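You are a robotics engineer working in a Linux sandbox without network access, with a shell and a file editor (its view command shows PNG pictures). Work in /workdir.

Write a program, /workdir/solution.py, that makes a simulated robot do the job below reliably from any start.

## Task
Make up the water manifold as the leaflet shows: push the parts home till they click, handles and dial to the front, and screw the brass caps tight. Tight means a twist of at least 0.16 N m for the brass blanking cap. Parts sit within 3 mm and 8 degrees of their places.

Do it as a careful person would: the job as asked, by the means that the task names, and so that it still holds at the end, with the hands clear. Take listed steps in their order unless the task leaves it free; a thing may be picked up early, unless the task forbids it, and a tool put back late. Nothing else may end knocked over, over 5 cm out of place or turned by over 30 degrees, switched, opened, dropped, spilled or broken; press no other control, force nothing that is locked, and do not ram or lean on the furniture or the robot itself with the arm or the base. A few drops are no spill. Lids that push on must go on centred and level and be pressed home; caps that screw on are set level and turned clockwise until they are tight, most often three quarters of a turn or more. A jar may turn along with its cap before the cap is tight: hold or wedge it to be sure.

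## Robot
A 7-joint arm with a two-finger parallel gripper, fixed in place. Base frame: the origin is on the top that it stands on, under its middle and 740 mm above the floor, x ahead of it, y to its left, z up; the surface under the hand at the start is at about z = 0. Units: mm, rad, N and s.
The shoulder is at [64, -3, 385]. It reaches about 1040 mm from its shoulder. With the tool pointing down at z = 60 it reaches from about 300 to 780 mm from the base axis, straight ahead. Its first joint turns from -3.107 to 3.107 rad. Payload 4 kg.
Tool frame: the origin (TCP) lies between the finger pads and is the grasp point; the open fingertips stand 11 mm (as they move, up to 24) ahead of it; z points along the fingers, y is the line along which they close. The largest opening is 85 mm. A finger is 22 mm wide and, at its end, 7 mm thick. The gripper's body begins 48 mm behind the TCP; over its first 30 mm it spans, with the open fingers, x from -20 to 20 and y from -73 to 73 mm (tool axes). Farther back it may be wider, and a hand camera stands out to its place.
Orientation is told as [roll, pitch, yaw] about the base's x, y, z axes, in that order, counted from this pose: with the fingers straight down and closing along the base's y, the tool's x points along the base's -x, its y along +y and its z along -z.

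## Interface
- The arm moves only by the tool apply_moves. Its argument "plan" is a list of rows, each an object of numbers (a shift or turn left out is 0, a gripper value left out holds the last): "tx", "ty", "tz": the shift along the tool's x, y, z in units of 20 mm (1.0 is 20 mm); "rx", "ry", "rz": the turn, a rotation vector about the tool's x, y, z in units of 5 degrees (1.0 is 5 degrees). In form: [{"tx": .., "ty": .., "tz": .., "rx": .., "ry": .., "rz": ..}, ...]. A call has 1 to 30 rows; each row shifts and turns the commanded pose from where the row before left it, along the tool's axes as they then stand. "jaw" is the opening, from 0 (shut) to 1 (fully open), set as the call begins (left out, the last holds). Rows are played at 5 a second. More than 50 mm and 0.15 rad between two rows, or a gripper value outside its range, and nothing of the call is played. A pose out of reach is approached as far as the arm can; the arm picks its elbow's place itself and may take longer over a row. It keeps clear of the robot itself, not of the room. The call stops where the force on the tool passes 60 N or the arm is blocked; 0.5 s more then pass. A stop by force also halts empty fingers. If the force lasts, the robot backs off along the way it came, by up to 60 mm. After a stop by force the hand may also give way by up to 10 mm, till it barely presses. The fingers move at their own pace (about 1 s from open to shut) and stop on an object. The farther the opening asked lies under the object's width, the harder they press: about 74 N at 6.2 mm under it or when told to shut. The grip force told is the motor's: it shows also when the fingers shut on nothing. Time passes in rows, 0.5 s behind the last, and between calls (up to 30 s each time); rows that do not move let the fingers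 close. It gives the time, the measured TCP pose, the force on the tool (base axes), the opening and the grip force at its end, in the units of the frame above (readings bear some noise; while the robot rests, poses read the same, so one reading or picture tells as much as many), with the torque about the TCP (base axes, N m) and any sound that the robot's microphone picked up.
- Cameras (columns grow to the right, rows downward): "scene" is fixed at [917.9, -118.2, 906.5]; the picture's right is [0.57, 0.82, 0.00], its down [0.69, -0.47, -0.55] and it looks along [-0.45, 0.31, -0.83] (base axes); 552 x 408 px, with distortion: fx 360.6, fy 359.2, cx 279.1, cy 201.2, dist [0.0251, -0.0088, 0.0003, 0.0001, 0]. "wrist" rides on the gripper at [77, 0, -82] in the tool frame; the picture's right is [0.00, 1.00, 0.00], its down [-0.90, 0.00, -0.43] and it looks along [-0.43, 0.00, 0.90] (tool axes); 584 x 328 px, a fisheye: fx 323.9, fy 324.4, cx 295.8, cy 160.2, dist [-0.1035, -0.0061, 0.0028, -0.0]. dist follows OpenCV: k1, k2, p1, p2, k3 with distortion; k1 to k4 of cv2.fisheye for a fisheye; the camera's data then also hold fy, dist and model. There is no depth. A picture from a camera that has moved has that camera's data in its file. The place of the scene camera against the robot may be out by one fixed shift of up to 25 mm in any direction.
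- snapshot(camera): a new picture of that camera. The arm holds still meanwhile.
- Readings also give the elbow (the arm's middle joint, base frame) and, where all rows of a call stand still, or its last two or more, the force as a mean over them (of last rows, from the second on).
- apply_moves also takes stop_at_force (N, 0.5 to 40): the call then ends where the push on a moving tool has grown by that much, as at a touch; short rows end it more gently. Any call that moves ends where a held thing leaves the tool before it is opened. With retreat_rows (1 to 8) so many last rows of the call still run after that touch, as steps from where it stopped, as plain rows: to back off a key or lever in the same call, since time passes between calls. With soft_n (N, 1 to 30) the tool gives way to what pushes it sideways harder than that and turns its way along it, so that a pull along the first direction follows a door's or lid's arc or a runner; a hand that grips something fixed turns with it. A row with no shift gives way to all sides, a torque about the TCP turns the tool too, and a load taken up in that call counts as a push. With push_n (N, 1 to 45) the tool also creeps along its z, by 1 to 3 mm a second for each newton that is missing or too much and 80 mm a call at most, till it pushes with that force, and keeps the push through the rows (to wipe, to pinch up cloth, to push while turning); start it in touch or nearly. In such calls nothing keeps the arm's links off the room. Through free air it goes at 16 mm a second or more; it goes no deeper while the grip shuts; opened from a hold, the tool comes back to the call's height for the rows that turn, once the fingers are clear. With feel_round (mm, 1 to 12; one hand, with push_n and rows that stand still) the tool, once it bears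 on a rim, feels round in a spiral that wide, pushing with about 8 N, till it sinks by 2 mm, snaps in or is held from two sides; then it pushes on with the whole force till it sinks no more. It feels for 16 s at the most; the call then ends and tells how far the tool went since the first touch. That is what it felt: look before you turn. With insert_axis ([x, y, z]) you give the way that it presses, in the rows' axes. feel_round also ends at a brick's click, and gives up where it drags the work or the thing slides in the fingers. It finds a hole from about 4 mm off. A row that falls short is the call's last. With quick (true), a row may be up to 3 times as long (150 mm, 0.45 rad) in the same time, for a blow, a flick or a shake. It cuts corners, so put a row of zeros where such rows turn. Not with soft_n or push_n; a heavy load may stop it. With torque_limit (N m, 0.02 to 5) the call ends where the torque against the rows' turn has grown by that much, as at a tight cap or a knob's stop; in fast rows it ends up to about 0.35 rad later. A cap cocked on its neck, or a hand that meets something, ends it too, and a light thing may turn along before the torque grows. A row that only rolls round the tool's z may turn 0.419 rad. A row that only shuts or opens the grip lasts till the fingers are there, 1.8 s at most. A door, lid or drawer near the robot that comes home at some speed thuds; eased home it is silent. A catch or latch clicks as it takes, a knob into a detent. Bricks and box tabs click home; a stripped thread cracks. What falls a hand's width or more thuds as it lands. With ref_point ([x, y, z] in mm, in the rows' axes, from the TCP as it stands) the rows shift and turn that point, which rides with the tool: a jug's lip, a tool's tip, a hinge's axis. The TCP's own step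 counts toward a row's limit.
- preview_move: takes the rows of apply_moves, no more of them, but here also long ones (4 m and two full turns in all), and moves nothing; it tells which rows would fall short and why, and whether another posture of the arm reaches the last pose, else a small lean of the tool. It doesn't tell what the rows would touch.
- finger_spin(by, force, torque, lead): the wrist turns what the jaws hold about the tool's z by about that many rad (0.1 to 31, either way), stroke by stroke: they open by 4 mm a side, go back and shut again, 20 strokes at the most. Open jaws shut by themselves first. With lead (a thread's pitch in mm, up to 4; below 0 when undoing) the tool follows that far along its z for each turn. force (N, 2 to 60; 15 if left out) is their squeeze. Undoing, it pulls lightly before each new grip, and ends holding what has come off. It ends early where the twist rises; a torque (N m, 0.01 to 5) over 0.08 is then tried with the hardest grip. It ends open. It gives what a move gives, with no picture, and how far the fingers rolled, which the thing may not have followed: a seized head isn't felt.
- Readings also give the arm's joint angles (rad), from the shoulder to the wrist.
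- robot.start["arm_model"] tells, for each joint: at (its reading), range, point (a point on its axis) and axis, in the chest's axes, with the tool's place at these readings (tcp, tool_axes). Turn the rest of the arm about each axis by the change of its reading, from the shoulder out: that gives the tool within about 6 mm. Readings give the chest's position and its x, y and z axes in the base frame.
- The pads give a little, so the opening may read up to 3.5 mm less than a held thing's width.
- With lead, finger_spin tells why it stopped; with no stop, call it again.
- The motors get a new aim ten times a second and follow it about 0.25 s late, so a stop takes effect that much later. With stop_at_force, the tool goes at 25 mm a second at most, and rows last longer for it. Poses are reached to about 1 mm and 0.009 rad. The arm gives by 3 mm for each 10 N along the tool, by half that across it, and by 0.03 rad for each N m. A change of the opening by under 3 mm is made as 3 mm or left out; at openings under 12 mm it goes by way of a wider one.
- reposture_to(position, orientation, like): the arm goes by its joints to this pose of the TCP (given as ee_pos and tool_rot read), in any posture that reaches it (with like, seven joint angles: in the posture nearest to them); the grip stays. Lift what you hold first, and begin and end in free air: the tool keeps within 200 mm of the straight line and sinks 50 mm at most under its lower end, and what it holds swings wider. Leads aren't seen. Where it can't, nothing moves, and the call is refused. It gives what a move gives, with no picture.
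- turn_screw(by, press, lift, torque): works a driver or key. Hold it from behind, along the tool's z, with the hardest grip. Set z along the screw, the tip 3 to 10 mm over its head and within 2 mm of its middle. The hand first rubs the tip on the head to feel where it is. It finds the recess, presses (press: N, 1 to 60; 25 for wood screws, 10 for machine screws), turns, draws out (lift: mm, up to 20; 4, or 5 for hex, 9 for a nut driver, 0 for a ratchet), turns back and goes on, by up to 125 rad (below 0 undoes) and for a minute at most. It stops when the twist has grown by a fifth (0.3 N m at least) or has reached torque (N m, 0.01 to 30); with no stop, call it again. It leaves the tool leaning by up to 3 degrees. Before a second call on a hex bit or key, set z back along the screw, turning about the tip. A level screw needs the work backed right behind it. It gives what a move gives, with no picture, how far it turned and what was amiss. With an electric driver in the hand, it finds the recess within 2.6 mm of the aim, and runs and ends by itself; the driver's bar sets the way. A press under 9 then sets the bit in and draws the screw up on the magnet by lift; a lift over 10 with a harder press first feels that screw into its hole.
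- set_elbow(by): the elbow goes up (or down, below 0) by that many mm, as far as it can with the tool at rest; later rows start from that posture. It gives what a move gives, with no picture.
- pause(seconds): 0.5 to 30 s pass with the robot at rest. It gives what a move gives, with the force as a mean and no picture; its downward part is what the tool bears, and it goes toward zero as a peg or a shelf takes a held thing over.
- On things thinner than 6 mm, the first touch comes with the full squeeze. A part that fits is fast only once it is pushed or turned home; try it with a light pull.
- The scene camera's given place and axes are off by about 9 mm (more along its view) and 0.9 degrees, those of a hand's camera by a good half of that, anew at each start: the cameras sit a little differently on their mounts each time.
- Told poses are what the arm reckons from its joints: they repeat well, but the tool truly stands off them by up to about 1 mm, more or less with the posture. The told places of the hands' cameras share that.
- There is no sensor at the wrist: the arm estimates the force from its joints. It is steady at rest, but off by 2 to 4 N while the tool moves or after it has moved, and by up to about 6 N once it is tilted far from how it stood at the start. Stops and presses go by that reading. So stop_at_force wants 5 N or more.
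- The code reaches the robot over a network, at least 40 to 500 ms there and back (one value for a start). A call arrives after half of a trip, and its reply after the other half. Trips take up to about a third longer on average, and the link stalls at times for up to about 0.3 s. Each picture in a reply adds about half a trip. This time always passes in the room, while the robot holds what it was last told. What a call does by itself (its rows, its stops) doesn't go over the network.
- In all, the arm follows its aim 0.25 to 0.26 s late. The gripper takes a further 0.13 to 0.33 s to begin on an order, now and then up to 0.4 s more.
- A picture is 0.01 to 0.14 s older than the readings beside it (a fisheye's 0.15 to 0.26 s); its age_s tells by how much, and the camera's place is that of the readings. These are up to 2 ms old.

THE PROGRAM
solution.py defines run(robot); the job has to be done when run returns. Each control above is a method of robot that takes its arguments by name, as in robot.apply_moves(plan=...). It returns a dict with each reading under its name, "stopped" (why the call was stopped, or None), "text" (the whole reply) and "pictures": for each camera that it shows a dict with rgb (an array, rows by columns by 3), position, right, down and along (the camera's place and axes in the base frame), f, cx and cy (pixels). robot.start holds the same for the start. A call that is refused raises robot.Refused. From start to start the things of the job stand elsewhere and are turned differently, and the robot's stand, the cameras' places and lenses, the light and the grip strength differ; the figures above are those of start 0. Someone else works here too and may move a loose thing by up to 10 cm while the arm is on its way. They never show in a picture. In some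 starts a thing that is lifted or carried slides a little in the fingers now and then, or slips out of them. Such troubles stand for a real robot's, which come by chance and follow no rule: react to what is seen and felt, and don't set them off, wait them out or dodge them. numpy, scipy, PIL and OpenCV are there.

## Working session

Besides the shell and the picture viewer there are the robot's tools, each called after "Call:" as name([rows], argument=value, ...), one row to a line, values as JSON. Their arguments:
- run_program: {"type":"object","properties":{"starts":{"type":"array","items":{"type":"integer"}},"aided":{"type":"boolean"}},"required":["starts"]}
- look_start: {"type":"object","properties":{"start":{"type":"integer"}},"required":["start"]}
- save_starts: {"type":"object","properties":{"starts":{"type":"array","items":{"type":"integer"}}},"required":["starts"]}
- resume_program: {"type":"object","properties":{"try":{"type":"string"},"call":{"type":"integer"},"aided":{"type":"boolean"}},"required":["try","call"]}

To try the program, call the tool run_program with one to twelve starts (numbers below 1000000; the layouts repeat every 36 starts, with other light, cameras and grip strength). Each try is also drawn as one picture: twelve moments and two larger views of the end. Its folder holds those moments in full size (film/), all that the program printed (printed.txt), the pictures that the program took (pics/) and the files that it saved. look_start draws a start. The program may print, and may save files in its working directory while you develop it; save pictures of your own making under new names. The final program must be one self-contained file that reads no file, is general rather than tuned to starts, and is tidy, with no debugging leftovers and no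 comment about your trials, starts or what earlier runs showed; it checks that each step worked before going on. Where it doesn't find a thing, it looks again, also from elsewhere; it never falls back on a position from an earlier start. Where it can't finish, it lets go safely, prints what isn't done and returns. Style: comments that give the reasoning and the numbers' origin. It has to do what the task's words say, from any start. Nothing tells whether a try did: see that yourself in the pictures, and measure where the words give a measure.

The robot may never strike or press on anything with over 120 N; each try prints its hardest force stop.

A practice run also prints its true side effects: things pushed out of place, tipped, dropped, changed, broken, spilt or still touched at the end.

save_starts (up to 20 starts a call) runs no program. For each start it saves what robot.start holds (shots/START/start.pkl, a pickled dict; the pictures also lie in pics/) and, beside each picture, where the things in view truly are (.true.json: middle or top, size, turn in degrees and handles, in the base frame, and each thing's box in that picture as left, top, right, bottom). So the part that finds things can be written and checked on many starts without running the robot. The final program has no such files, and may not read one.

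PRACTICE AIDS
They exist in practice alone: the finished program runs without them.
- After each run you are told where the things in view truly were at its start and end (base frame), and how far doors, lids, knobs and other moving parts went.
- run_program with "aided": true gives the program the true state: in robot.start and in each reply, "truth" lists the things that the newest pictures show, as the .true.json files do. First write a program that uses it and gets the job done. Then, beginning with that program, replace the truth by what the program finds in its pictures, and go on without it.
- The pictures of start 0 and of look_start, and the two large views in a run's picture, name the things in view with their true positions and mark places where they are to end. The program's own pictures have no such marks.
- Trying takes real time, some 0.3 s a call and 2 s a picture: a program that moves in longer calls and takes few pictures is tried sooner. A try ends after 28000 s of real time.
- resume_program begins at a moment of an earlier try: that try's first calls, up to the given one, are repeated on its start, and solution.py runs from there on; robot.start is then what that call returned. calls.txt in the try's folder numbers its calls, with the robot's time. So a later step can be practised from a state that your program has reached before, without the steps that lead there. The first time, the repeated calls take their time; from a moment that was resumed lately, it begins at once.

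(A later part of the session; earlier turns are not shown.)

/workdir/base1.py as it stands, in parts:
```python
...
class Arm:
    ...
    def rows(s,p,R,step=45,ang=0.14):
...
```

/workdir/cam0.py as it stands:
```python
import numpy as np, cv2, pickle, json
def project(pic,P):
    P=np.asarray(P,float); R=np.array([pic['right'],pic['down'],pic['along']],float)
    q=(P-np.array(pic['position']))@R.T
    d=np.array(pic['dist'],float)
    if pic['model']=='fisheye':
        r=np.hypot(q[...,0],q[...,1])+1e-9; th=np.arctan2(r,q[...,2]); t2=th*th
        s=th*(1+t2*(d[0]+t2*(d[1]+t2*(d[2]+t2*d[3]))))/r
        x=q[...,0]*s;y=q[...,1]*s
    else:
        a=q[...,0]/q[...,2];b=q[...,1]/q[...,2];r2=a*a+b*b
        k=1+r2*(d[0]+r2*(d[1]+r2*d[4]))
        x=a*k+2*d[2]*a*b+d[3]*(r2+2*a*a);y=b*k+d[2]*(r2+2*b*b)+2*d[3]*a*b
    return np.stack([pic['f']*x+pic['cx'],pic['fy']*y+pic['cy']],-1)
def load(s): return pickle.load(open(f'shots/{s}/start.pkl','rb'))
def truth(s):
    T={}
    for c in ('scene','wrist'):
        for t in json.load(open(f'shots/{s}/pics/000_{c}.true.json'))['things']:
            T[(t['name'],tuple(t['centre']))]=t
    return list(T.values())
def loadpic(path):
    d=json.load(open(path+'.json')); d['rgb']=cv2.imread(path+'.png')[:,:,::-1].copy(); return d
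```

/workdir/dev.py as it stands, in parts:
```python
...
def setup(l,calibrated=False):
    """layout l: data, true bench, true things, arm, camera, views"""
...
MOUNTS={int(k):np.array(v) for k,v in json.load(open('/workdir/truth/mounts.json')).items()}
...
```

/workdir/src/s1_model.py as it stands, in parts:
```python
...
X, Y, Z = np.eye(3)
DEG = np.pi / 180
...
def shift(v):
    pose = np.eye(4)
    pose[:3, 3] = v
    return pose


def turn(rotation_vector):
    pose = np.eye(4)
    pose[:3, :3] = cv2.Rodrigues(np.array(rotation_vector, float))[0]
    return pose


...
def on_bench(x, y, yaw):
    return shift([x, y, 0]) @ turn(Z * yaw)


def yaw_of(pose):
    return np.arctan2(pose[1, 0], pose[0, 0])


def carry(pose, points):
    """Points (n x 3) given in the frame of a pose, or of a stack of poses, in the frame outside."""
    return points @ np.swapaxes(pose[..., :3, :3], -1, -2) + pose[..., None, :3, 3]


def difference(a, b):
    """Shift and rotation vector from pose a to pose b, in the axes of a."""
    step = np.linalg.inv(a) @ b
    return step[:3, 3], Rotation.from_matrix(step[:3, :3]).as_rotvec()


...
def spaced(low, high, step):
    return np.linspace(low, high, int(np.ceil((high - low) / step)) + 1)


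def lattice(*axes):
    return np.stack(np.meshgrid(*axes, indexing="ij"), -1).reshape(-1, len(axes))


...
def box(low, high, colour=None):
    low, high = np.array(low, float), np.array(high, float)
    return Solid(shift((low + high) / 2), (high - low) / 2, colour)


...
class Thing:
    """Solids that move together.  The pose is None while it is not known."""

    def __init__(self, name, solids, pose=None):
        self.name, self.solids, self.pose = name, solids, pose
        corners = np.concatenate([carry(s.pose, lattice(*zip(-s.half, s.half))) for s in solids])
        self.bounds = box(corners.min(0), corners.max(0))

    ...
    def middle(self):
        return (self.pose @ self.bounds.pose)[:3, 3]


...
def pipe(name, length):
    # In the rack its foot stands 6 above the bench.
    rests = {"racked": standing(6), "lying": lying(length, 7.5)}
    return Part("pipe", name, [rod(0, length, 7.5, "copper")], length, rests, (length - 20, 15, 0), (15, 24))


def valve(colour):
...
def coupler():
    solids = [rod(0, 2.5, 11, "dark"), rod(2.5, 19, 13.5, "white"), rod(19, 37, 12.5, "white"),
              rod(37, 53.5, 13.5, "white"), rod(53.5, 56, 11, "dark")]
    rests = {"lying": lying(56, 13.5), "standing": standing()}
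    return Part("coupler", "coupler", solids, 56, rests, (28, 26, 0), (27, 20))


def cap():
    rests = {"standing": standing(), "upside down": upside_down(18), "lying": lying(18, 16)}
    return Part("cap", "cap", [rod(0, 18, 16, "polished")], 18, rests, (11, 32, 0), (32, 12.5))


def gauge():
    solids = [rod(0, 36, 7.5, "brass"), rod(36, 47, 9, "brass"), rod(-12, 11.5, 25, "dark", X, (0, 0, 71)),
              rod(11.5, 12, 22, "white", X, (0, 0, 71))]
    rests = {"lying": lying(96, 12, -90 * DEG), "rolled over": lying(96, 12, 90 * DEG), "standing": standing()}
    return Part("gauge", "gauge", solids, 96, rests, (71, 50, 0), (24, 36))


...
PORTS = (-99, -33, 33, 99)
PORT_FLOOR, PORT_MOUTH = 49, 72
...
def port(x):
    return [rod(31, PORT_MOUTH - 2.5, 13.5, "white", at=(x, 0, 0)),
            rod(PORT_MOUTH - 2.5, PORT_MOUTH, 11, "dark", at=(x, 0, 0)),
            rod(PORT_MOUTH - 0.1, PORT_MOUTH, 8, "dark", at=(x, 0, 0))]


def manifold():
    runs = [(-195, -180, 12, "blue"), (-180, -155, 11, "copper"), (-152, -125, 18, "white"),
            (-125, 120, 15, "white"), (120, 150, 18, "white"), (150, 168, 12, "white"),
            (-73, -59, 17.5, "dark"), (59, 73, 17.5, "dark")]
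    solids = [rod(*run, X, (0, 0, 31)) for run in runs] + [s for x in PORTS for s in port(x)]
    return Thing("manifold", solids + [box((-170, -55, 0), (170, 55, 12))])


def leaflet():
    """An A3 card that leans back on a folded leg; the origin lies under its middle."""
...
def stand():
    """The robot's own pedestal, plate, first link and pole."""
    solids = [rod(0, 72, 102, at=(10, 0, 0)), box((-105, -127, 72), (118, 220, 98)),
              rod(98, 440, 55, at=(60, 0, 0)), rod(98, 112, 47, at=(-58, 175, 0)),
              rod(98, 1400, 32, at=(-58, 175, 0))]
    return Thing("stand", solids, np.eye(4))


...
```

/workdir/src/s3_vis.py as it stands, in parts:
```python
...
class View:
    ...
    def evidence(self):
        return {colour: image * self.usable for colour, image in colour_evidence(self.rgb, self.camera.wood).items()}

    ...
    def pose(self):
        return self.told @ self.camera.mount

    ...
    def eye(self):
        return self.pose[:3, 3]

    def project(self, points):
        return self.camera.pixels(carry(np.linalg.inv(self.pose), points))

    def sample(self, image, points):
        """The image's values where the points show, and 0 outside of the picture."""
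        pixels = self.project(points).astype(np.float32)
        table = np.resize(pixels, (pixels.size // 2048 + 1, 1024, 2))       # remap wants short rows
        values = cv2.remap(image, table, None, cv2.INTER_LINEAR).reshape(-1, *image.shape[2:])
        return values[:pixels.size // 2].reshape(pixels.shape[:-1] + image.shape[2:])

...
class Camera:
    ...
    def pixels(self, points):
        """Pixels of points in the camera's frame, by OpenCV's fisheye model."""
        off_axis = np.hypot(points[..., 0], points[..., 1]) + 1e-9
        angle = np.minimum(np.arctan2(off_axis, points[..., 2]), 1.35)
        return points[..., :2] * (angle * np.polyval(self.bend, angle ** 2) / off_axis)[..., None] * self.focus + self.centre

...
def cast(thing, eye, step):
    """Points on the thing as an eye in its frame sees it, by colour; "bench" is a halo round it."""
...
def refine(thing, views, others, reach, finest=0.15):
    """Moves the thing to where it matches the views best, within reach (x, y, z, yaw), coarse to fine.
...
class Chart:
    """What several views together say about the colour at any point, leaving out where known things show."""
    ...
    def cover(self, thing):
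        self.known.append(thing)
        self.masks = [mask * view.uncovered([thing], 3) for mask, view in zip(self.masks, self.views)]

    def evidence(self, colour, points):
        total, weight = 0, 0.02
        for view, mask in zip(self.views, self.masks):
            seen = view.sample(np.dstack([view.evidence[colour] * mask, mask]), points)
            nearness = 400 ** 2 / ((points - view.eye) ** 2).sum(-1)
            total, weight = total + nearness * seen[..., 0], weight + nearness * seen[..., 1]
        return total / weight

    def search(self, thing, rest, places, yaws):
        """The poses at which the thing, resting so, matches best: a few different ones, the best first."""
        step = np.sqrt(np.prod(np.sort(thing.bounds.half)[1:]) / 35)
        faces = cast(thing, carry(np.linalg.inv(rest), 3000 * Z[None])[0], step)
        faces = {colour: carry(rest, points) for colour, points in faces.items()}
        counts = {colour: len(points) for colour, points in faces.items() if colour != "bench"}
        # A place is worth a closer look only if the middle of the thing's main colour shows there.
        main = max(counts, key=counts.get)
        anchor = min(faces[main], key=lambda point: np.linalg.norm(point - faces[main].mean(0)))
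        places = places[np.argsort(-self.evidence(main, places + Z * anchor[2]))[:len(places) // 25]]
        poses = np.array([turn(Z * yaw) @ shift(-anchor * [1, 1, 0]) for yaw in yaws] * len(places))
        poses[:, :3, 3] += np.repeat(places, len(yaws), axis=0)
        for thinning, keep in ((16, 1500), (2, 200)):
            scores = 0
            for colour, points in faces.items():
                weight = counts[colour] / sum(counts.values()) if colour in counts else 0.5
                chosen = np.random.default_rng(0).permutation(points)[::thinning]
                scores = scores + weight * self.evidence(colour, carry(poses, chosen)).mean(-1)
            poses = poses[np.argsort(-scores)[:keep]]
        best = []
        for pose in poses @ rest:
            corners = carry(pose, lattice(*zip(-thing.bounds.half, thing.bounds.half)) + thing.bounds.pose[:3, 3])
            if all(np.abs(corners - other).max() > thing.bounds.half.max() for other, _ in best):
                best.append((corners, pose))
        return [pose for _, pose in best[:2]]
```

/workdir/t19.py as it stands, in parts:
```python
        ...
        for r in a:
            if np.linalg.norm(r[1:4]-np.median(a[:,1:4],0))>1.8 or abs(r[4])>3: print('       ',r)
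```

```bash
cd /workdir && python - <<'EOF'
s=open('src/s3_vis.py').read()
s=s[:s.index('    def search(self')]
s+='''    def search(self, thing, rest, area):
        """The two poses in the area (a flat Solid) at which the thing, resting so, matches best."""
        step = np.sqrt(np.prod(np.sort(thing.bounds.half)[1:]) / 100).clip(3, 12)
        faces = cast(thing, carry(np.linalg.inv(rest), 3000 * Z[None])[0], step / 2)
        inside = sum(len(points) for colour, points in faces.items() if colour != "bench")
        xs, ys = (np.arange(-half, half, step) for half in area.half[:2])
        grid = carry(area.pose, lattice(xs, ys, [0])).reshape(len(xs), len(ys), 3)
        # The thing is cut into level layers of one colour; each is slid over a map made for its height.
        layers = []
        for colour, points in faces.items():
            points = carry(rest, points)
            levels = points[:, 2] // 30
            for level in set(levels):
                layer = points[levels == level]
                weight = 0.7 / len(points) if colour == "bench" else 1 / inside
                layers.append((weight * self.evidence(colour, grid + Z * layer[:, 2].mean()).astype(np.float32), layer))
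        reach = int(max(np.linalg.norm(layer[:, :2], axis=1).max() for _, layer in layers) / step) + 1
        cells = (np.arange(-reach, reach + 2) - 0.5) * step
        found = []
        for yaw in spaced(0, 2 * np.pi, 2 / reach)[1:] if thing.kind != "cap" or rest[2, 2] < 0.5 else [0]:
            scores = 0
            for image, layer in layers:
                kernel = np.histogram2d(*carry(turn(Z * yaw), layer)[:, :2].T, cells)[0]
                scores = scores + cv2.filter2D(image, -1, kernel, borderType=cv2.BORDER_CONSTANT)
            i, j = np.unravel_index(scores.argmax(), scores.shape)
            found.append((scores[i, j], area.pose @ on_bench(xs[i], ys[j], yaw) @ rest))
        found.sort(key=lambda item: -item[0])
        others = [item for item in found if np.linalg.norm(difference(item[1], found[0][1])[1]) > 0.8]
        return found[:1] + others[:1]
'''
open('src/s3_vis.py','w').write(s)
s=open('src/s1_model.py').read()
s=s.replace('''    def __init__(self, name, solids, pose=None):
        self.name, self.solids, self.pose = name, solids, pose
''','''    kind = "fixture"

    def __init__(self, name, solids, pose=None):
        self.name, self.solids, self.pose = name, solids, pose
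''')
open('src/s1_model.py','w').write(s)
EOF
cat > t21.py <<'EOF'
from dev import *
from multiprocessing import Pool
cv2.setNumThreads(1)
def one(l):
    d,B,W,arm,cam,V=setup(l,False); out=[]
    t=time.time()
    m=manifold(); ch=Chart(V[:2],[stand()])
    res=[]
    for sc,p in ch.search(m,np.eye(4),box((-100,-750,0),(950,750,0))):
        m.pose=p; e0=np.linalg.inv(B)@p
        r=refine(m,V[:2],[stand()],(16,16,24,0.08),finest=1)
        e=np.linalg.inv(B)@m.pose
        res.append('%.2f %s %4.0f -> %s %6.1f  %s'%(sc,e0[:2,3].round(),yaw_of(e0)/DEG,e[:3,3].round(),yaw_of(e)/DEG,np.array(r[:2])))
    return '%2d %.1fs '%(l,time.time()-t)+' | '.join(res)
if __name__=='__main__':
    for r in Pool(2).imap(one,range(36)): print(r)
EOF
export OMP_NUM_THREADS=1 OPENBLAS_NUM_THREADS=1; time python t21.py
```

```text
 0 1.8s 1.10 [11.  9.]   -0 -> [ 9. 13. -2.]   -0.1  [0.85 0.59] | 0.95 [11.  9.]  180 -> [11. 10.  4.]  179.6  [0.71 0.59]
 1 2.1s 1.11 [-4. -1.]   -1 -> [ -7. -11. -11.]   -0.5  [0.89 0.53] | 0.99 [-4. -1.]  179 -> [ -6. -11. -12.]  179.6  [0.81 0.52]
 2 1.7s 0.84 [-1. -2.]    3 -> [-5. -5. -5.]    0.1  [0.81 0.65] | 0.74 [-1.  8.]  177 -> [-4. -3. -3.]  180.0  [0.67 0.64]
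 3 1.8s 1.05 [-0.  5.]    0 -> [  3.  -6. -14.]   -0.1  [0.8  0.57] | 0.95 [-0.  5.]  180 -> [  3.  -6. -14.]  180.0  [0.7  0.56]
 4 1.8s 1.16 [ 1. -1.]   -0 -> [ -1.   5. -10.]   -0.1  [0.89 0.65] | 1.03 [ 1. -1.]  180 -> [ -1.   5. -12.]  179.7  [0.75 0.6 ]
 5 1.7s 0.97 [-10.   8.]   -3 -> [-4.  2. -8.]   -0.6  [0.77 0.69] | 0.80 [-10.   8.]  177 -> [-3.  1. -9.]  179.7  [0.68 0.66]
 6 2.3s 1.08 [-2.  8.]    1 -> [ 3.  3. -8.]   -0.4  [0.9 0.6] | 0.96 [-2.  8.] -179 -> [ 3.  3. -8.]  179.8  [0.73 0.56]
 7 1.9s 1.09 [ -9. -11.]   -0 -> [-5. -4. -8.]   -0.0  [0.88 0.6 ] | 0.97 [  1. -11.]  180 -> [-5. -5. -8.]  180.0  [0.72 0.56]
 8 2.4s 1.04 [5. 1.]    1 -> [ 2. -2. -6.]   -0.8  [0.9  0.55] | 0.94 [5. 1.] -179 -> [ 3. -1. -4.]  179.5  [0.74 0.54]
 9 2.0s 0.86 [-10.  18.]    3 -> [  1.  -1. -19.]    0.4  [0.71 0.66] | 0.72 [50. 18.] -177 -> [ 73.  -7. -28.] -179.7  [0.58 0.46]
10 2.3s 1.17 [-4. -1.]   -1 -> [-3. -6. -4.]   -0.5  [0.89 0.56] | 1.08 [-4. -1.]  179 -> [-3. -7. -8.]  179.6  [0.81 0.53]
11 1.9s 1.14 [ 1. -1.]   -0 -> [ 4.  1. -4.]   -0.1  [0.87 0.6 ] | 1.01 [ 1. -1.]  180 -> [  3.   3. -10.]  179.9  [0.74 0.55]
12 2.0s 1.13 [ 1. -1.]   -0 -> [ -3.   8. -16.]   -0.1  [0.89 0.53] | 1.02 [ 1. -1.]  180 -> [ -2.   7. -14.]  179.7  [0.74 0.51]
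13 1.9s 1.09 [11. -1.]   -0 -> [  4.   8. -15.]    0.3  [0.89 0.53] | 0.96 [11. -1.]  180 -> [  4.   8. -14.] -179.7  [0.74 0.5 ]
14 2.4s 1.07 [ 6. 15.]    1 -> [  4.   2. -25.]   -0.2  [0.86 0.49] | 0.90 [ 6. 15.] -179 -> [  4.   0. -31.]  179.9  [0.68 0.46]
15 2.0s 1.20 [ 2. -1.]   -0 -> [ 2.  6. -8.]   -0.0  [0.92 0.62] | 1.01 [ 2. -1.]  180 -> [  2.   7. -12.]  180.0  [0.8  0.59]
16 2.3s 0.98 [-3.  0.]    1 -> [ 4. -6. -2.]   -0.8  [0.88 0.56] | 0.86 [11.  0.] -179 -> [ 5. -6. -2.]  179.4  [0.77 0.55]
17 2.0s 1.13 [ 2. -1.]   -0 -> [ 3.  2. -5.]    0.3  [0.93 0.5 ] | 0.97 [ 2. -1.]  180 -> [ 3.  2. -8.]  180.0  [0.81 0.48]
18 1.9s 1.14 [ 1. -1.]   -0 -> [ 2.  1. -6.]   -0.1  [0.92 0.65] | 1.00 [ 1. -1.]  180 -> [ 2.  1. -5.]  179.9  [0.76 0.62]
19 2.3s 1.07 [-1.  8.]    1 -> [ -5.  -3. -14.]    0.2  [0.92 0.57] | 0.94 [-8.  1.] -179 -> [ -5.  -3. -14.] -179.8  [0.71 0.55]
20 2.1s 1.02 [10.  6.]    0 -> [ 6.  4. -4.]    0.1  [0.86 0.56] | 0.97 [10.  6.]  180 -> [ 6.  5. -5.] -179.9  [0.75 0.54]
21 2.3s 1.17 [3. 6.]   -1 -> [ 6. -0. -9.]   -0.2  [0.86 0.51] | 1.07 [3. 6.]  179 -> [  7.  -3. -16.]  179.9  [0.81 0.48]
22 1.8s 0.87 [10. 18.]   -3 -> [ 9. 11.  2.]    0.4  [0.77 0.66] | 0.73 [20. 18.] -177 -> [ 9. 12.  2.] -179.9  [0.66 0.62]
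23 2.3s 0.93 [12. -6.]    1 -> [14. -0. 14.]   -0.4  [0.76 0.44] | 0.85 [12. -6.] -179 -> [14. -1. 13.]  179.6  [0.65 0.4 ]
24 1.9s 0.91 [-9. -1.]   -0 -> [-5.  8. -4.]   -0.3  [0.89 0.67] | 0.78 [ 1. -1.]  180 -> [-5.  7. -2.]  179.7  [0.71 0.62]
25 2.7s 1.02 [10. -1.]   -1 -> [ 3. -4. -6.]   -0.4  [0.9  0.59] | 0.90 [10. -1.]  179 -> [  4.  -5. -10.]  179.8  [0.8  0.57]
26 1.9s 0.89 [-0.  8.]   -3 -> [1. 4. 2.]   -0.6  [0.72 0.75] | 0.69 [-0.  8.]  177 -> [ 5.  0. -4.]  179.6  [0.62 0.69]
27 2.0s 0.83 [-1. -2.]   -3 -> [-4. -6.  3.]    0.1  [0.79 0.67] | 0.76 [-1. -2.]  177 -> [-4. -5.  4.]  179.9  [0.64 0.67]
28 2.3s 1.06 [ -9. -13.]    1 -> [ -9. -15.  -4.]   -0.2  [0.88 0.52] | 0.98 [ -9. -13.] -179 -> [ -8. -14.  -2.]  179.8  [0.72 0.49]
29 2.5s 1.14 [4. 6.]   -1 -> [  6.   1. -13.]    0.1  [0.9  0.54] | 1.02 [4. 6.]  179 -> [ 6.  2. -8.] -179.8  [0.74 0.52]
30 2.5s 0.98 [-2.  8.]    1 -> [-1.  7. 10.]   -0.2  [0.79 0.45] | 0.85 [-2.  8.] -179 -> [-0.  7. 10.]  179.6  [0.63 0.43]
31 2.6s 1.12 [4. 6.]   -1 -> [  2.  -2. -13.]    0.2  [0.88 0.51] | 1.05 [4. 6.]  179 -> [  3.  -3. -16.] -179.6  [0.75 0.47]
32 1.9s 0.90 [-10.   8.]   -3 -> [-5. -2. -9.]   -0.0  [0.83 0.69] | 0.77 [50.  8.]  177 -> [59. -1. -6.]  179.1  [0.67 0.49]
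33 2.0s 0.89 [-0.  8.]   -3 -> [ 5.  2. -2.]   -0.0  [0.79 0.65] | 0.76 [-0.  8.]  177 -> [ 5.  1. -2.] -179.7  [0.67 0.62]
34 2.0s 0.99 [-0.  8.]   -3 -> [ 5.  6. -4.]   -0.7  [0.76 0.68] | 0.82 [-0.  8.]  177 -> [ 5.  6. -4.]  179.4  [0.64 0.64]
35 2.6s 1.08 [-10.   6.]   -1 -> [-6.  3. -8.]   -0.2  [0.89 0.56] | 0.94 [-10.   6.]  179 -> [-5.  3. -8.]  179.9  [0.75 0.53]
real	0m42.610s
user	1m17.422s
sys	0m4.354s
```

```bash
cd /workdir && cat >> src/s3_vis.py <<'EOF'


def calibrate(camera, board, close, far):
    """Finds the camera's mount and the manifold's pose from where the ports' mouths show in the views.

    Close views that differ by the tool's spin tell the mount's side shift, the ports' known
    spacing tells its depth, and the far views its tilt.  Returns the misfit in pixels.
    """
    mouths = np.array([(x, 0, PORT_MOUTH) for x in PORTS], float)
    for views, reach in ((close, (24, 24, 24, 0.06)), (close + far, (4, 4, 0, 0.02))):
        sightings = []
        for view in views:
            seen = Thing("manifold", board.solids, board.pose)
            refine(seen, [view], [], reach, finest=1)
            for mouth in mouths:
                one = Thing("port", port(mouth[0]), seen.pose)
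                colour, edge, _ = refine(one, [view], [], (2, 2, 0, 0), finest=0.1)
                if edge > 0.3 and view.sample(view.usable, carry(one.pose, mouth + lattice([-14, 14], [-14, 14], [0]))).all():
                    sightings.append((view, mouth, view.project(carry(one.pose, mouth[None]))[0]))

        def misfits(values):
            camera.mount = shift(values[:3]) @ turn(values[3:6] / 1000)
            board.pose = on_bench(values[6], values[7], values[8] / 1000)
            errors = [view.project(carry(board.pose, mouth[None]))[0] - pixel for view, mouth, pixel in sightings]
            # The mount is off by some 6 mm and 8 mrad; that weak prior steadies the solution.
            return np.r_[np.ravel(errors), values[:6] / (20, 20, 30, 15, 15, 15)]

        if len(sightings) < 8:
            return np.inf
        guess = np.r_[np.zeros(6), board.pose[:2, 3], 1000 * yaw_of(board.pose)]
        errors = misfits(least_squares(misfits, guess, loss="soft_l1", f_scale=0.7).x)[:-6]
    return np.sqrt(np.mean(errors ** 2))
EOF
cat > t22.py <<'EOF'
from dev import *
from multiprocessing import Pool
cv2.setNumThreads(1)
def one(l):
    d,B,W,arm,cam,V=setup(l,False); out=[]
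    t=time.time()
    m=manifold(); ch=Chart(V[:2],[stand()])
    m.pose=ch.search(m,np.eye(4),box((-100,-750,0),(950,750,0)))[0][1]
    refine(m,V[:2],[stand()],(16,16,0,0.08),finest=1)
    close=[v for v in V if v.label=='calib']
    r=calibrate(cam,m,close,V[:2]); e=np.linalg.inv(B)@m.pose
    mm=np.r_[cam.mount[:3,3],Rotation.from_matrix(cam.mount[:3,:3]).as_rotvec()]
    return '%2d %.1fs n%d rms %.2f e %s %.2f mount %s ref %s'%(l,time.time()-t,len(close),r,e[:2,3],yaw_of(e)/DEG,mm*[1,1,1,1e3,1e3,1e3],(MOUNTS[l][:6]-mm)*[1,1,1,1e3,1e3,1e3]),mm,m.pose
if __name__=='__main__':
    np.set_printoptions(precision=1)
    M={}
    for l,(r,mm,p) in enumerate(Pool(2).imap(one,range(36))): print(r); M[l]=mm.tolist()
    json.dump(M,open('truth/mounts2.json','w'))
EOF
export OMP_NUM_THREADS=1 OPENBLAS_NUM_THREADS=1; time python t22.py
```

```text
 0 4.6s n3 rms 0.17 e [ 1.  -0.2] -0.24 mount [ 2.5  1.1 17.6 -5.1  5.5 -3.9] ref [-0.2  1.  -1.5  2.4  1.  -3.3]
 1 4.7s n3 rms 0.23 e [0.1 0. ] 0.16 mount [  8.2  -5.4  -1.2 -10.1   3.1  -8.9] ref [ 0.1  0.1 -1.   0.2 -0.9  0.3]
 2 4.3s n3 rms 0.21 e [0.  0.3] -0.04 mount [1.  2.4 0.3 4.9 1.1 1.5] ref [ 0.4  1.4 -1.8  2.5 -1.6  0.3]
 3 4.5s n3 rms 0.23 e [ 0.7 -0.3] 0.01 mount [ 2.4  0.5 -7.1 -3.5 -0.6  1.2] ref [ 0.1  1.  -2.2 -0.4  0.2  1.6]
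 4 4.4s n3 rms 0.25 e [ 0.7 -0.4] -0.10 mount [ 1.3  2.6 -0.4  3.  -0.8  0.5] ref [ 0.1  1.4 -1.9  1.3  0.7 -0.2]
 5 4.2s n3 rms 0.21 e [ 0.8 -0.4] -0.42 mount [ 1.9  0.3  2.3 -9.6  8.   0.4] ref [ 0.4 -0.7 -0.8 -2.4 -1.1 -6.1]
 6 4.4s n3 rms 0.21 e [0.4 0.8] -0.10 mount [  2.5  -2.2   0.2 -13.    0.3  -0.3] ref [ 0.5  0.9 -1.2  1.4 -1.1 -0. ]
 7 4.5s n3 rms 0.24 e [-0.1 -1. ] 0.06 mount [-2.9 -2.9  1.2 -0.2 -8.2 -1.2] ref [ 0.8  1.  -1.7  0.  -0.7  2.8]
 8 4.4s n3 rms 0.17 e [0.7 0.8] 0.03 mount [-0.8 -1.3  1.  -5.7 -0.3 -8.8] ref [ 0.6 -0.2 -0.7  0.4 -1.1  0.8]
 9 4.2s n3 rms 0.22 e [0.7 0.4] -0.05 mount [ -0.8  -2.6  -9.5 -12.9   6.2   6.5] ref [-0.   0.8 -1.7  1.3  0.5  0.1]
10 4.3s n3 rms 0.21 e [0.9 0. ] -0.00 mount [ 0.9  3.1  1.1  3.8  8.6 -3.4] ref [-0.2  0.6 -1.1  0.9  0.  -0.5]
11 4.1s n3 rms 0.15 e [ 0.8 -0.1] -0.19 mount [ 0.7  0.4  7.7 -2.3 -7.3 -6.3] ref [ 0.1  2.1 -1.8  3.7  0.1 -2.5]
12 4.2s n3 rms 0.24 e [ 0.8 -0.2] 0.02 mount [-0.2  1.7 -6.1  2.   7.9 -2. ] ref [ 0.4  2.2 -2.4  2.  -1.   0.3]
13 4.2s n3 rms 0.19 e [-0.2  0. ] 0.07 mount [ 0.9  5.4 -4.4 -6.5  4.5  2.5] ref [ 0.1  1.4 -1.6  0.3 -0.6  1.4]
14 4.4s n3 rms 0.18 e [0.6 0.9] -0.08 mount [  1.2   1.9  -9.7 -13.3  -0.8   5.1] ref [ 0.2  0.4 -1.2  0.4 -0.3 -1.1]
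15 4.3s n3 rms 0.26 e [-0.5  0. ] -0.13 mount [ 4.5  1.8 -2.7 -2.4 -1.  -4.6] ref [ 0.9  1.7 -1.8  2.4 -2.3 -0.9]
16 4.7s n3 rms 0.26 e [1.9 0.7] -0.24 mount [-1.1 -3.5  4.7 -1.6 -3.9 -5.2] ref [ 0.9 -2.   1.  -2.4 -2.1 -1.3]
17 4.2s n3 rms 0.24 e [ 1.4 -0.7] 0.01 mount [-1.6 -2.3  4.  -5.5  2.1 -6.6] ref [ 1.   0.5 -1.4  0.6 -2.3  2.6]
18 4.3s n3 rms 0.21 e [0.6 0.1] 0.01 mount [-4.2  1.8  3.8 -1.8  2.   1.9] ref [ 0.5  1.4 -2.1  0.9 -0.6  1. ]
19 4.7s n3 rms 0.15 e [-0.3 -0.5] 0.06 mount [ 2.6  3.2 -5.2  6.5  1.8  3.6] ref [ 0.1  1.3 -1.8  0.7 -0.3  0.4]
20 4.5s n3 rms 0.23 e [0.3 0.3] -0.12 mount [-0.9 -2.8  7.4  3.7 -0.6  4.6] ref [ 0.7  0.6 -1.5 -0.5 -1.7 -2.6]
21 4.7s n3 rms 0.17 e [0.8 0. ] 0.08 mount [ 1.7  1.1 -5.4  2.2 -9.1  2.4] ref [ 0.3  1.  -1.3  0.9 -0.9  1.5]
22 4.3s n3 rms 0.22 e [0.7 0.4] -0.09 mount [ -2.    0.3   7.5 -10.8  -7.5   9.2] ref [ 0.2 -0.3 -0.8 -0.7 -0.7 -2.9]
23 4.6s n3 rms 0.18 e [ 0.7 -1. ] -0.15 mount [-3.7 -0.  20.5 -6.3 -5.7 -1.7] ref [ 0.2  0.7 -1.5 -0.2  0.7 -1.3]
24 4.2s n3 rms 0.12 e [ 0.3 -0.5] -0.23 mount [ 5.8 -5.4  5.4  0.3 -3.3 -2.4] ref [-0.3  2.6 -2.5  3.7  1.7 -2.2]
25 4.5s n3 rms 0.21 e [0.4 0.6] 0.16 mount [-2.2 -1.1 -1.8  2.4  3.7 -6. ] ref [ 0.   0.9 -1.3  1.1  0.1  1. ]
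26 4.3s n3 rms 0.16 e [-0.4 -0.8] -0.30 mount [ 1.6  1.3  5.1 -3.8 -3.6  0.7] ref [ 0.6  0.7 -1.9 -0.7 -1.3 -2.3]
27 4.3s n3 rms 0.16 e [ 0.9 -0.3] -0.21 mount [ 4.1 -4.9  6.3  0.2 -0.1  0.7] ref [ 0.7  1.3 -2.   1.6 -1.9 -0.1]
28 4.6s n3 rms 0.19 e [-0.1  0.2] -0.14 mount [-3.2 -8.4 -0.5 11.5  1.7 -2. ] ref [ 0.2  1.  -1.5  0.6  0.  -1.1]
29 4.5s n3 rms 0.18 e [-0.1  0.1] 0.12 mount [-6.1 -2.4 -2.  -3.2 -2.1  2.1] ref [ 1.   1.9 -2.1  1.6 -1.9  2.2]
30 4.4s n3 rms 0.19 e [2.  0.7] -0.14 mount [ 3.6 -5.  20.6 -5.7  7.   2. ] ref [ 0.3 -1.   0.4 -0.7 -0.5  0.2]
31 4.3s n3 rms 0.18 e [ 0.7 -0.6] 0.02 mount [-3.5 -1.2 -4.2 -4.1  2.5  5.3] ref [ 0.7  1.1 -1.7  1.3 -1.5 -0. ]
32 4.5s n3 rms 0.20 e [-0.3  0.3] -0.12 mount [ 0.6  0.7 -1.4 -1.7 11.   2.7] ref [ 1.6  0.6 -1.4  0.8 -5.1 -1.5]
33 4.2s n3 rms 0.18 e [ 1.1 -0.6] -0.11 mount [-0.9 -1.3  5.1 -4.7  0.5  5.6] ref [ 0.3  1.  -2.4  1.4 -1.3  0.8]
34 3.9s n3 rms 0.18 e [ 0. -0.] -0.28 mount [-4.6  5.7  7.6 -4.7  4.8 -2.4] ref [-0.1  0.9 -2.7 -2.4 -0.4 -4.3]
35 4.0s n3 rms 0.25 e [0.  0.8] 0.12 mount [ 2.1  3.7  2.4 -5.7 -3.4 -0.3] ref [ 1.   0.5 -1.7  0.4 -2.6 -0. ]
real	1m23.256s
user	2m38.407s
sys	0m3.994s
```

```bash
cd /workdir && cat >> dev.py <<'EOF'
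if os.path.exists('/workdir/truth/mounts2.json'): REF=MOUNTS; MOUNTS={int(k):np.array(v) for k,v in json.load(open('/workdir/truth/mounts2.json')).items()}
cv2.setNumThreads(1)
EOF
cat > t23.py <<'EOF'
from dev import *
from multiprocessing import Pool
def one(l):
    d,B,W,arm,cam,V=setup(l,True)
    S=[]
    mouths = np.array([(x, 0, PORT_MOUTH) for x in PORTS], float)
    for view in V:
        if view.label not in('overview','calib','survey'): continue
        seen=Thing('m',manifold().solids,B); refine(seen,[view],[],(4,4,0,0.02),finest=1)
        for mouth in mouths:
            o=Thing('port',port(mouth[0]),seen.pose); c,e,_=refine(o,[view],[t for t in W if t.name in('leaflet','stand')],(2,2,0,0),finest=0.1)
            if e>0.3 and view.sample(view.usable, carry(o.pose, mouth + lattice([-14, 14], [-14, 14], [0]))).all():
                S.append((view,mouth,view.project(carry(o.pose,mouth[None]))[0]))
    def f(x):
        cam.mount=shift(x[:3])@turn(x[3:6]/1000); P=on_bench(x[6],x[7],x[8]/1000)
        return np.r_[np.ravel([v.project(carry(P,(m*[1+x[9]/1000,1,1]+Z*x[10])[None]))[0]-p for v,m,p in S]),x[:6]/(20,20,30,15,15,15)]
    r=least_squares(f,np.r_[np.zeros(6),B[:2,3],1000*yaw_of(B),0,0],loss='soft_l1',f_scale=0.7)
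    return np.r_[l,len(S),np.sqrt(np.mean(r.fun[:-6]**2)),r.x[9:],r.x[:3]-REF[l][:3],r.x[6:8]-B[:2,3]]
if __name__=='__main__':
    R=np.array(Pool(2).map(one,range(36))); print(R[:12]); print(np.median(R,0),R.std(0))
EOF
export OMP_NUM_THREADS=1 OPENBLAS_NUM_THREADS=1; time python t23.py
```

```text
[[ 0.   20.    0.2   0.88  1.34 -0.25  0.16  0.3   1.   -0.18]
 [ 1.   19.    0.23  2.39  0.38 -0.16  0.21 -0.27 -0.04 -0.01]
 [ 2.   18.    0.22 -0.58 -0.62 -0.28 -1.71  2.58  0.26 -0.07]
 [ 3.   20.    0.24  1.89  0.19 -0.29 -1.47  1.25 -0.7   0.26]
 [ 4.   16.    0.21  5.13 -2.81 -0.21 -3.1   3.21  0.67 -0.45]
 [ 5.   15.    0.21  2.83 -0.38 -0.08 -0.38  0.62 -0.39 -0.81]
 [ 6.   17.    0.22  0.14 -0.21 -0.43 -0.95  1.36  0.88  0.31]
 [ 7.   17.    0.22  3.19  0.46 -0.88 -1.31  0.39 -0.17 -0.95]
 [ 8.   19.    0.19  1.59  0.18 -0.53  0.47  0.23  1.1   0.08]
 [ 9.   18.    0.18  2.02 -1.9   0.32 -2.06  3.    0.32 -0.58]
 [10.   17.    0.2   1.65  0.68  0.06 -0.16 -0.11 -0.57 -0.58]
 [11.   16.    0.16 -1.57  1.24 -0.09 -1.36  0.97  0.78 -0.05]]
[17.5  17.5   0.2   1.1   0.43 -0.3  -0.7   0.67  0.17 -0.2 ] [10.39  2.23  0.03  2.75  1.98  0.34  1.09  1.35  0.7   0.45]
real	0m51.685s
user	1m32.129s
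sys	0m1.091s
```

```bash
cd /workdir && export OMP_NUM_THREADS=1 OPENBLAS_NUM_THREADS=1; sed -i 's/>1.8 or abs(r\[4\])>3/>2.5 or abs(r[4])>3/' t19.py; time python t19.py
```

```text
blue valve median [   0.02   -0.     -1.54   -0.12    0.82    0.65 5222.07    0.4 ] 
    sd [  2.73   0.43   1.13   2.52   0.13   0.04 753.06   0.03] min [   0.45    0.5  3318.43]
        [  16.    -15.79    2.5    -1.43    0.03    0.45    0.5  5110.6     0.41]
        [  21.      0.11   -0.02    2.14   -0.08    0.65    0.58 3553.57    0.37]
        [  22.      0.47   -0.07    1.17   -0.23    0.85    0.65 5918.17    0.4 ]
        [  25.     -0.2     0.03   -1.63   14.79    0.76    0.73 3318.43    0.39]
        [  30.     -1.08    0.17    0.79    0.03    0.87    0.62 6836.46    0.37]
cap median [   0.41   -0.16    0.      0.      0.78    0.53 2420.81    0.3 ] 
    sd [  1.01   1.08   0.     0.     0.06   0.07 175.23   0.02] min [   0.61    0.4  2201.58]
        [   9.      2.45   -1.7     0.      0.      0.61    0.43 2201.58    0.3 ]
        [  20.     -1.55   -2.29    0.      0.      0.81    0.59 2580.85    0.33]
coupler median [  -0.04    0.     -0.09   -0.03    0.91    0.49 3683.82    0.4 ] 
    sd [  0.79   0.     2.23   6.15   0.15   0.08 574.98   0.03] min [   0.36    0.09 1663.53]
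        [   0.      2.3     0.     -0.24  -22.71    0.36    0.09 4541.37    0.36]
        [   8.      0.56    0.      4.53   -0.23    0.79    0.53 2907.07    0.38]
        [  12.     -0.13    0.     -1.31    3.11    0.96    0.41 3122.28    0.41]
        [  13.      1.08    0.     -2.99    0.14    0.79    0.5  3216.27    0.42]
        [  15.     -1.22    0.      5.21   -1.13    0.55    0.58 2752.99    0.39]
        [  17.      0.53    0.     -0.08   21.43    0.97    0.45 3924.44    0.39]
        [  18.     -0.04    0.     -4.82    3.38    0.68    0.57 2865.22    0.37]
        [  21.     -0.42    0.     -0.78    6.21    0.95    0.44 3764.14    0.43]
        [  22.     -1.18    0.     -4.23   -0.7     0.77    0.49 3305.72    0.4 ]
        [  23.      0.85    0.     -5.45   -0.26    0.65    0.5  3924.67    0.41]
        [  30.      0.2     0.     -2.92   -1.84    0.75    0.47 4185.63    0.43]
        [  34.      1.12    0.      1.97   17.94    0.58    0.55 3314.69    0.4 ]
        [  35.     -0.16    0.      3.97    0.73    0.66    0.53 3102.75    0.43]
gauge median [   0.      0.02    0.08   -0.05    0.74    0.67 7486.06    0.34] 
    sd [   0.15    0.98    1.37    1.3     0.11    0.1  1112.62    0.02] min [   0.44    0.51 3521.54]
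        [   8.     -0.     -1.27    2.97   -0.68    0.79    0.71 6353.52    0.32]
        [  17.     -0.     -4.04    0.04    7.11    0.55    0.53 6451.29    0.34]
        [  23.     -0.     -0.71    5.68   -1.47    0.48    0.67 6976.09    0.36]
green valve median [   0.02   -0.     -0.86    0.03    0.81    0.61 5150.75    0.39] 
    sd [  0.75   0.12   1.15   0.61   0.13   0.04 716.15   0.02] min [   0.45    0.53 3273.46]
red valve median [  -0.05    0.01   -0.82   -0.15    0.82    0.64 5252.68    0.39] 
    sd [  0.66   0.1    1.41   0.64   0.13   0.04 922.73   0.02] min [   0.44    0.48 3419.86]
        [  28.      0.85   -0.13    3.18   -0.81    0.66    0.48 3919.89    0.41]
        [  35.     -0.1     0.02   -4.09   -1.08    0.67    0.65 4449.93    0.41]
short pipe median [   1.31    0.41    0.      0.      0.71    0.86 1098.66    0.29] 
    sd [  0.71   0.6    0.     0.     0.07   0.1  204.92   0.02] min [  0.45   0.64 927.28]
real	0m53.891s
user	1m33.329s
sys	0m1.740s
```

```bash
cd /workdir && cat > t24.py <<'EOF'
from dev import *
from multiprocessing import Pool
def best(ch,thing,rests,area):
    props=sorted([(s,r,p) for r in rests for s,p in ch.search(thing,rests[r],area)],key=lambda x:-x[0])
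    res=[]
    for s,r,p in props[:3]:
        if s<props[0][0]-0.25: break
        thing.pose=p
        size=thing.bounds.half.max()
        vs=sorted([v for v in ch.views if v.sample(v.usable,thing.middle[None])[0]>0],key=lambda v:np.linalg.norm(v.eye-thing.middle))[:3]
        c,e,a=refine(thing,vs,ch.known,(size/6+2,size/6+2,0,0.15),finest=0.8)
        res.append((c+e,s,r,thing.pose,c,e,a))
    return sorted(res,key=lambda x:-x[0])
def one(l):
    d,B,W,arm,cam,V=setup(l,True); out=[]; rows=[]
    t=time.time()
    V=[v for v in V if not v.label.startswith('hover')]
    ch=Chart(V,[t for t in W if t.name in('manifold','stand','rack')])
    area=box((-617,-335,0),(582,465,0)); area.pose=B@area.pose
    lf=leaflet(); r=best(ch,lf,{'':np.eye(4)},area); lf.pose=r[0][3]
    tr=[t for t in W if t.name=='leaflet'][0]; e=np.linalg.inv(tr.pose)@lf.pose
    rows.append(('leaflet',l,np.linalg.norm(e[:2,3]),yaw_of(e)/DEG,r[0][1],*r[0][4:],0)); ch.cover(lf)
    for t_ in W:
        if t_.kind=='pipe': ch.cover(t_)
    for p in [valve('blue'),valve('red'),valve('green'),gauge(),coupler(),cap(),cap(),cap()]:
        r=best(ch,p,p.rests,area); p.pose=r[0][3]
        tr=min([t for t in W if t.name==p.name],key=lambda t:np.linalg.norm(t.middle-p.middle))
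        rows.append((p.name,l,np.linalg.norm(tr.middle-p.middle),np.linalg.norm(difference(tr.pose,p.pose)[1])/DEG*p.has_front,r[0][1],*r[0][4:],r[0][2]!=tr.rest)); ch.cover(p)
    for p in [valve('blue'),valve('red'),valve('green'),gauge(),coupler(),cap(),pipe('short',66)]:
        r=best(ch,p,{k:v for k,v in p.rests.items() if k!='racked'},area)
        rows.append(('false '+p.name,l,0,0,r[0][1],*r[0][4:],0))
    return rows,time.time()-t
if __name__=='__main__':
    R=Pool(2).map(one,range(int(sys.argv[1]),int(sys.argv[2]))); print([round(t) for _,t in R]); R=sum([r for r,_ in R],[])
    pickle.dump(R,open('/tmp/r24.pkl','wb'))
    for n in sorted({r[0] for r in R}):
        a=np.array([r[1:] for r in R if r[0]==n],float)
        print(n,'median',np.median(a[:,1:],0),'min',a[:,3:7].min(0),'max',a[:,3:6].max(0))
        for r in a:
            if r[1]>(20 if n=='leaflet' else 5) or abs(r[2])>6 or r[-1]: print('       ',r)
EOF
export OMP_NUM_THREADS=1 OPENBLAS_NUM_THREADS=1; time python t24.py 0 10
```

```text
[76, 79, 76, 77, 80, 78, 84, 73, 82, 83]
blue valve median [   0.89    0.7     1.16    0.75    0.58 4028.49    0.  ] min [  1.06   0.68   0.51 446.  ] max [1.22 0.79 0.66]
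cap median [   1.57    0.      1.21    0.75    0.67 1136.      1.  ] min [  0.92   0.6    0.57 350.  ] max [1.41 0.84 0.82]
        [   0.      0.67    0.      1.27    0.83    0.66 1018.      1.  ]
        [   0.      1.87    0.      1.16    0.77    0.71 1114.      1.  ]
        [   1.      3.78    0.      1.13    0.71    0.57 1233.      1.  ]
        [  1.     0.93   0.     1.09   0.6    0.66 842.     1.  ]
        [  2.     1.23   0.     1.4    0.82   0.82 350.     1.  ]
        [   2.      3.39    0.      1.24    0.71    0.67 1148.      1.  ]
        [  2.     3.39   0.     1.07   0.74   0.57 861.     1.  ]
        [  3.     0.08   0.     1.33   0.76   0.68 474.     1.  ]
        [   3.      1.03    0.      1.28    0.77    0.58 1851.      1.  ]
        [  4.     0.3    0.     1.41   0.84   0.67 552.     1.  ]
        [   4.      1.84    0.      1.28    0.74    0.66 1496.      1.  ]
        [  5.     2.73   0.     1.16   0.71   0.68 729.     1.  ]
        [   5.      2.27    0.      0.99    0.73    0.67 1198.      1.  ]
        [  6.     0.29   0.     1.27   0.79   0.72 835.     1.  ]
        [  7.     0.67   0.     1.38   0.78   0.6  553.     1.  ]
        [  7.     0.35   0.     1.24   0.81   0.66 841.     1.  ]
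        [   8.      0.91    0.      1.37    0.77    0.65 1147.      1.  ]
        [   9.      1.58    0.      1.15    0.72    0.69 1440.      1.  ]
coupler median [   1.14    0.      1.36    0.89    0.51 2236.11    0.  ] min [  1.07   0.84   0.36 596.  ] max [1.52 0.96 0.61]
        [  4.   533.2    0.     1.07   0.96   0.36 596.     0.  ]
false blue valve median [   0.      0.      0.59    0.5     0.52 1861.93    0.  ] min [  0.55  -0.36   0.13 589.  ] max [0.68 0.75 0.69]
false cap median [   0.      0.      0.67    0.76    0.59 1039.      0.  ] min [  0.63   0.53   0.14 141.  ] max [1.   0.93 0.75]
false coupler median [  0.     0.     0.96   0.94   0.23 581.5    0.  ] min [  0.81   0.06   0.2  397.  ] max [1.04 0.97 0.41]
false gauge median [  0.     0.     0.97   0.72   0.18 839.49   0.  ] min [  0.91  -0.01   0.1  548.76] max [1.25 0.95 0.77]
false green valve median [  0.     0.     0.63   0.64   0.41 887.32   0.  ] min [  0.56  -0.36   0.14 589.  ] max [0.69 0.8  0.71]
false red valve median [  0.     0.     0.67   0.76   0.22 797.44   0.  ] min [  0.56  -0.35   0.14 507.  ] max [0.75 0.85 0.54]
false short median [ 0.    0.    0.44 -1.    0.    0.    0.  ] min [ 0.43 -1.    0.    0.  ] max [ 0.47 -1.    0.  ]
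gauge median [   1.68    0.27    1.21    0.64    0.68 3966.11    0.  ] min [  0.94   0.45   0.6  879.27] max [1.33 0.8  0.72]
        [  4.   526.19 141.52   1.32   0.7    0.6  879.27   0.  ]
green valve median [   1.17    0.78    1.15    0.74    0.55 2623.18    0.  ] min [   1.07    0.65    0.49 1019.  ] max [1.21 0.81 0.69]
leaflet median [    5.9     -0.07     0.91     0.91     0.59 30307.8      0.  ] min [    0.81     0.86     0.4  19740.7 ] max [1.29 0.94 0.87]
        [    5.      31.64    -0.66     0.88     0.94     0.42 21246.08     0.  ]
red valve median [   1.59    0.94    1.1     0.72    0.54 2122.42    0.  ] min [   1.02    0.65    0.47 1093.  ] max [1.27 0.81 0.66]
real	7m57.444s
user	12m42.142s
sys	0m19.134s
```

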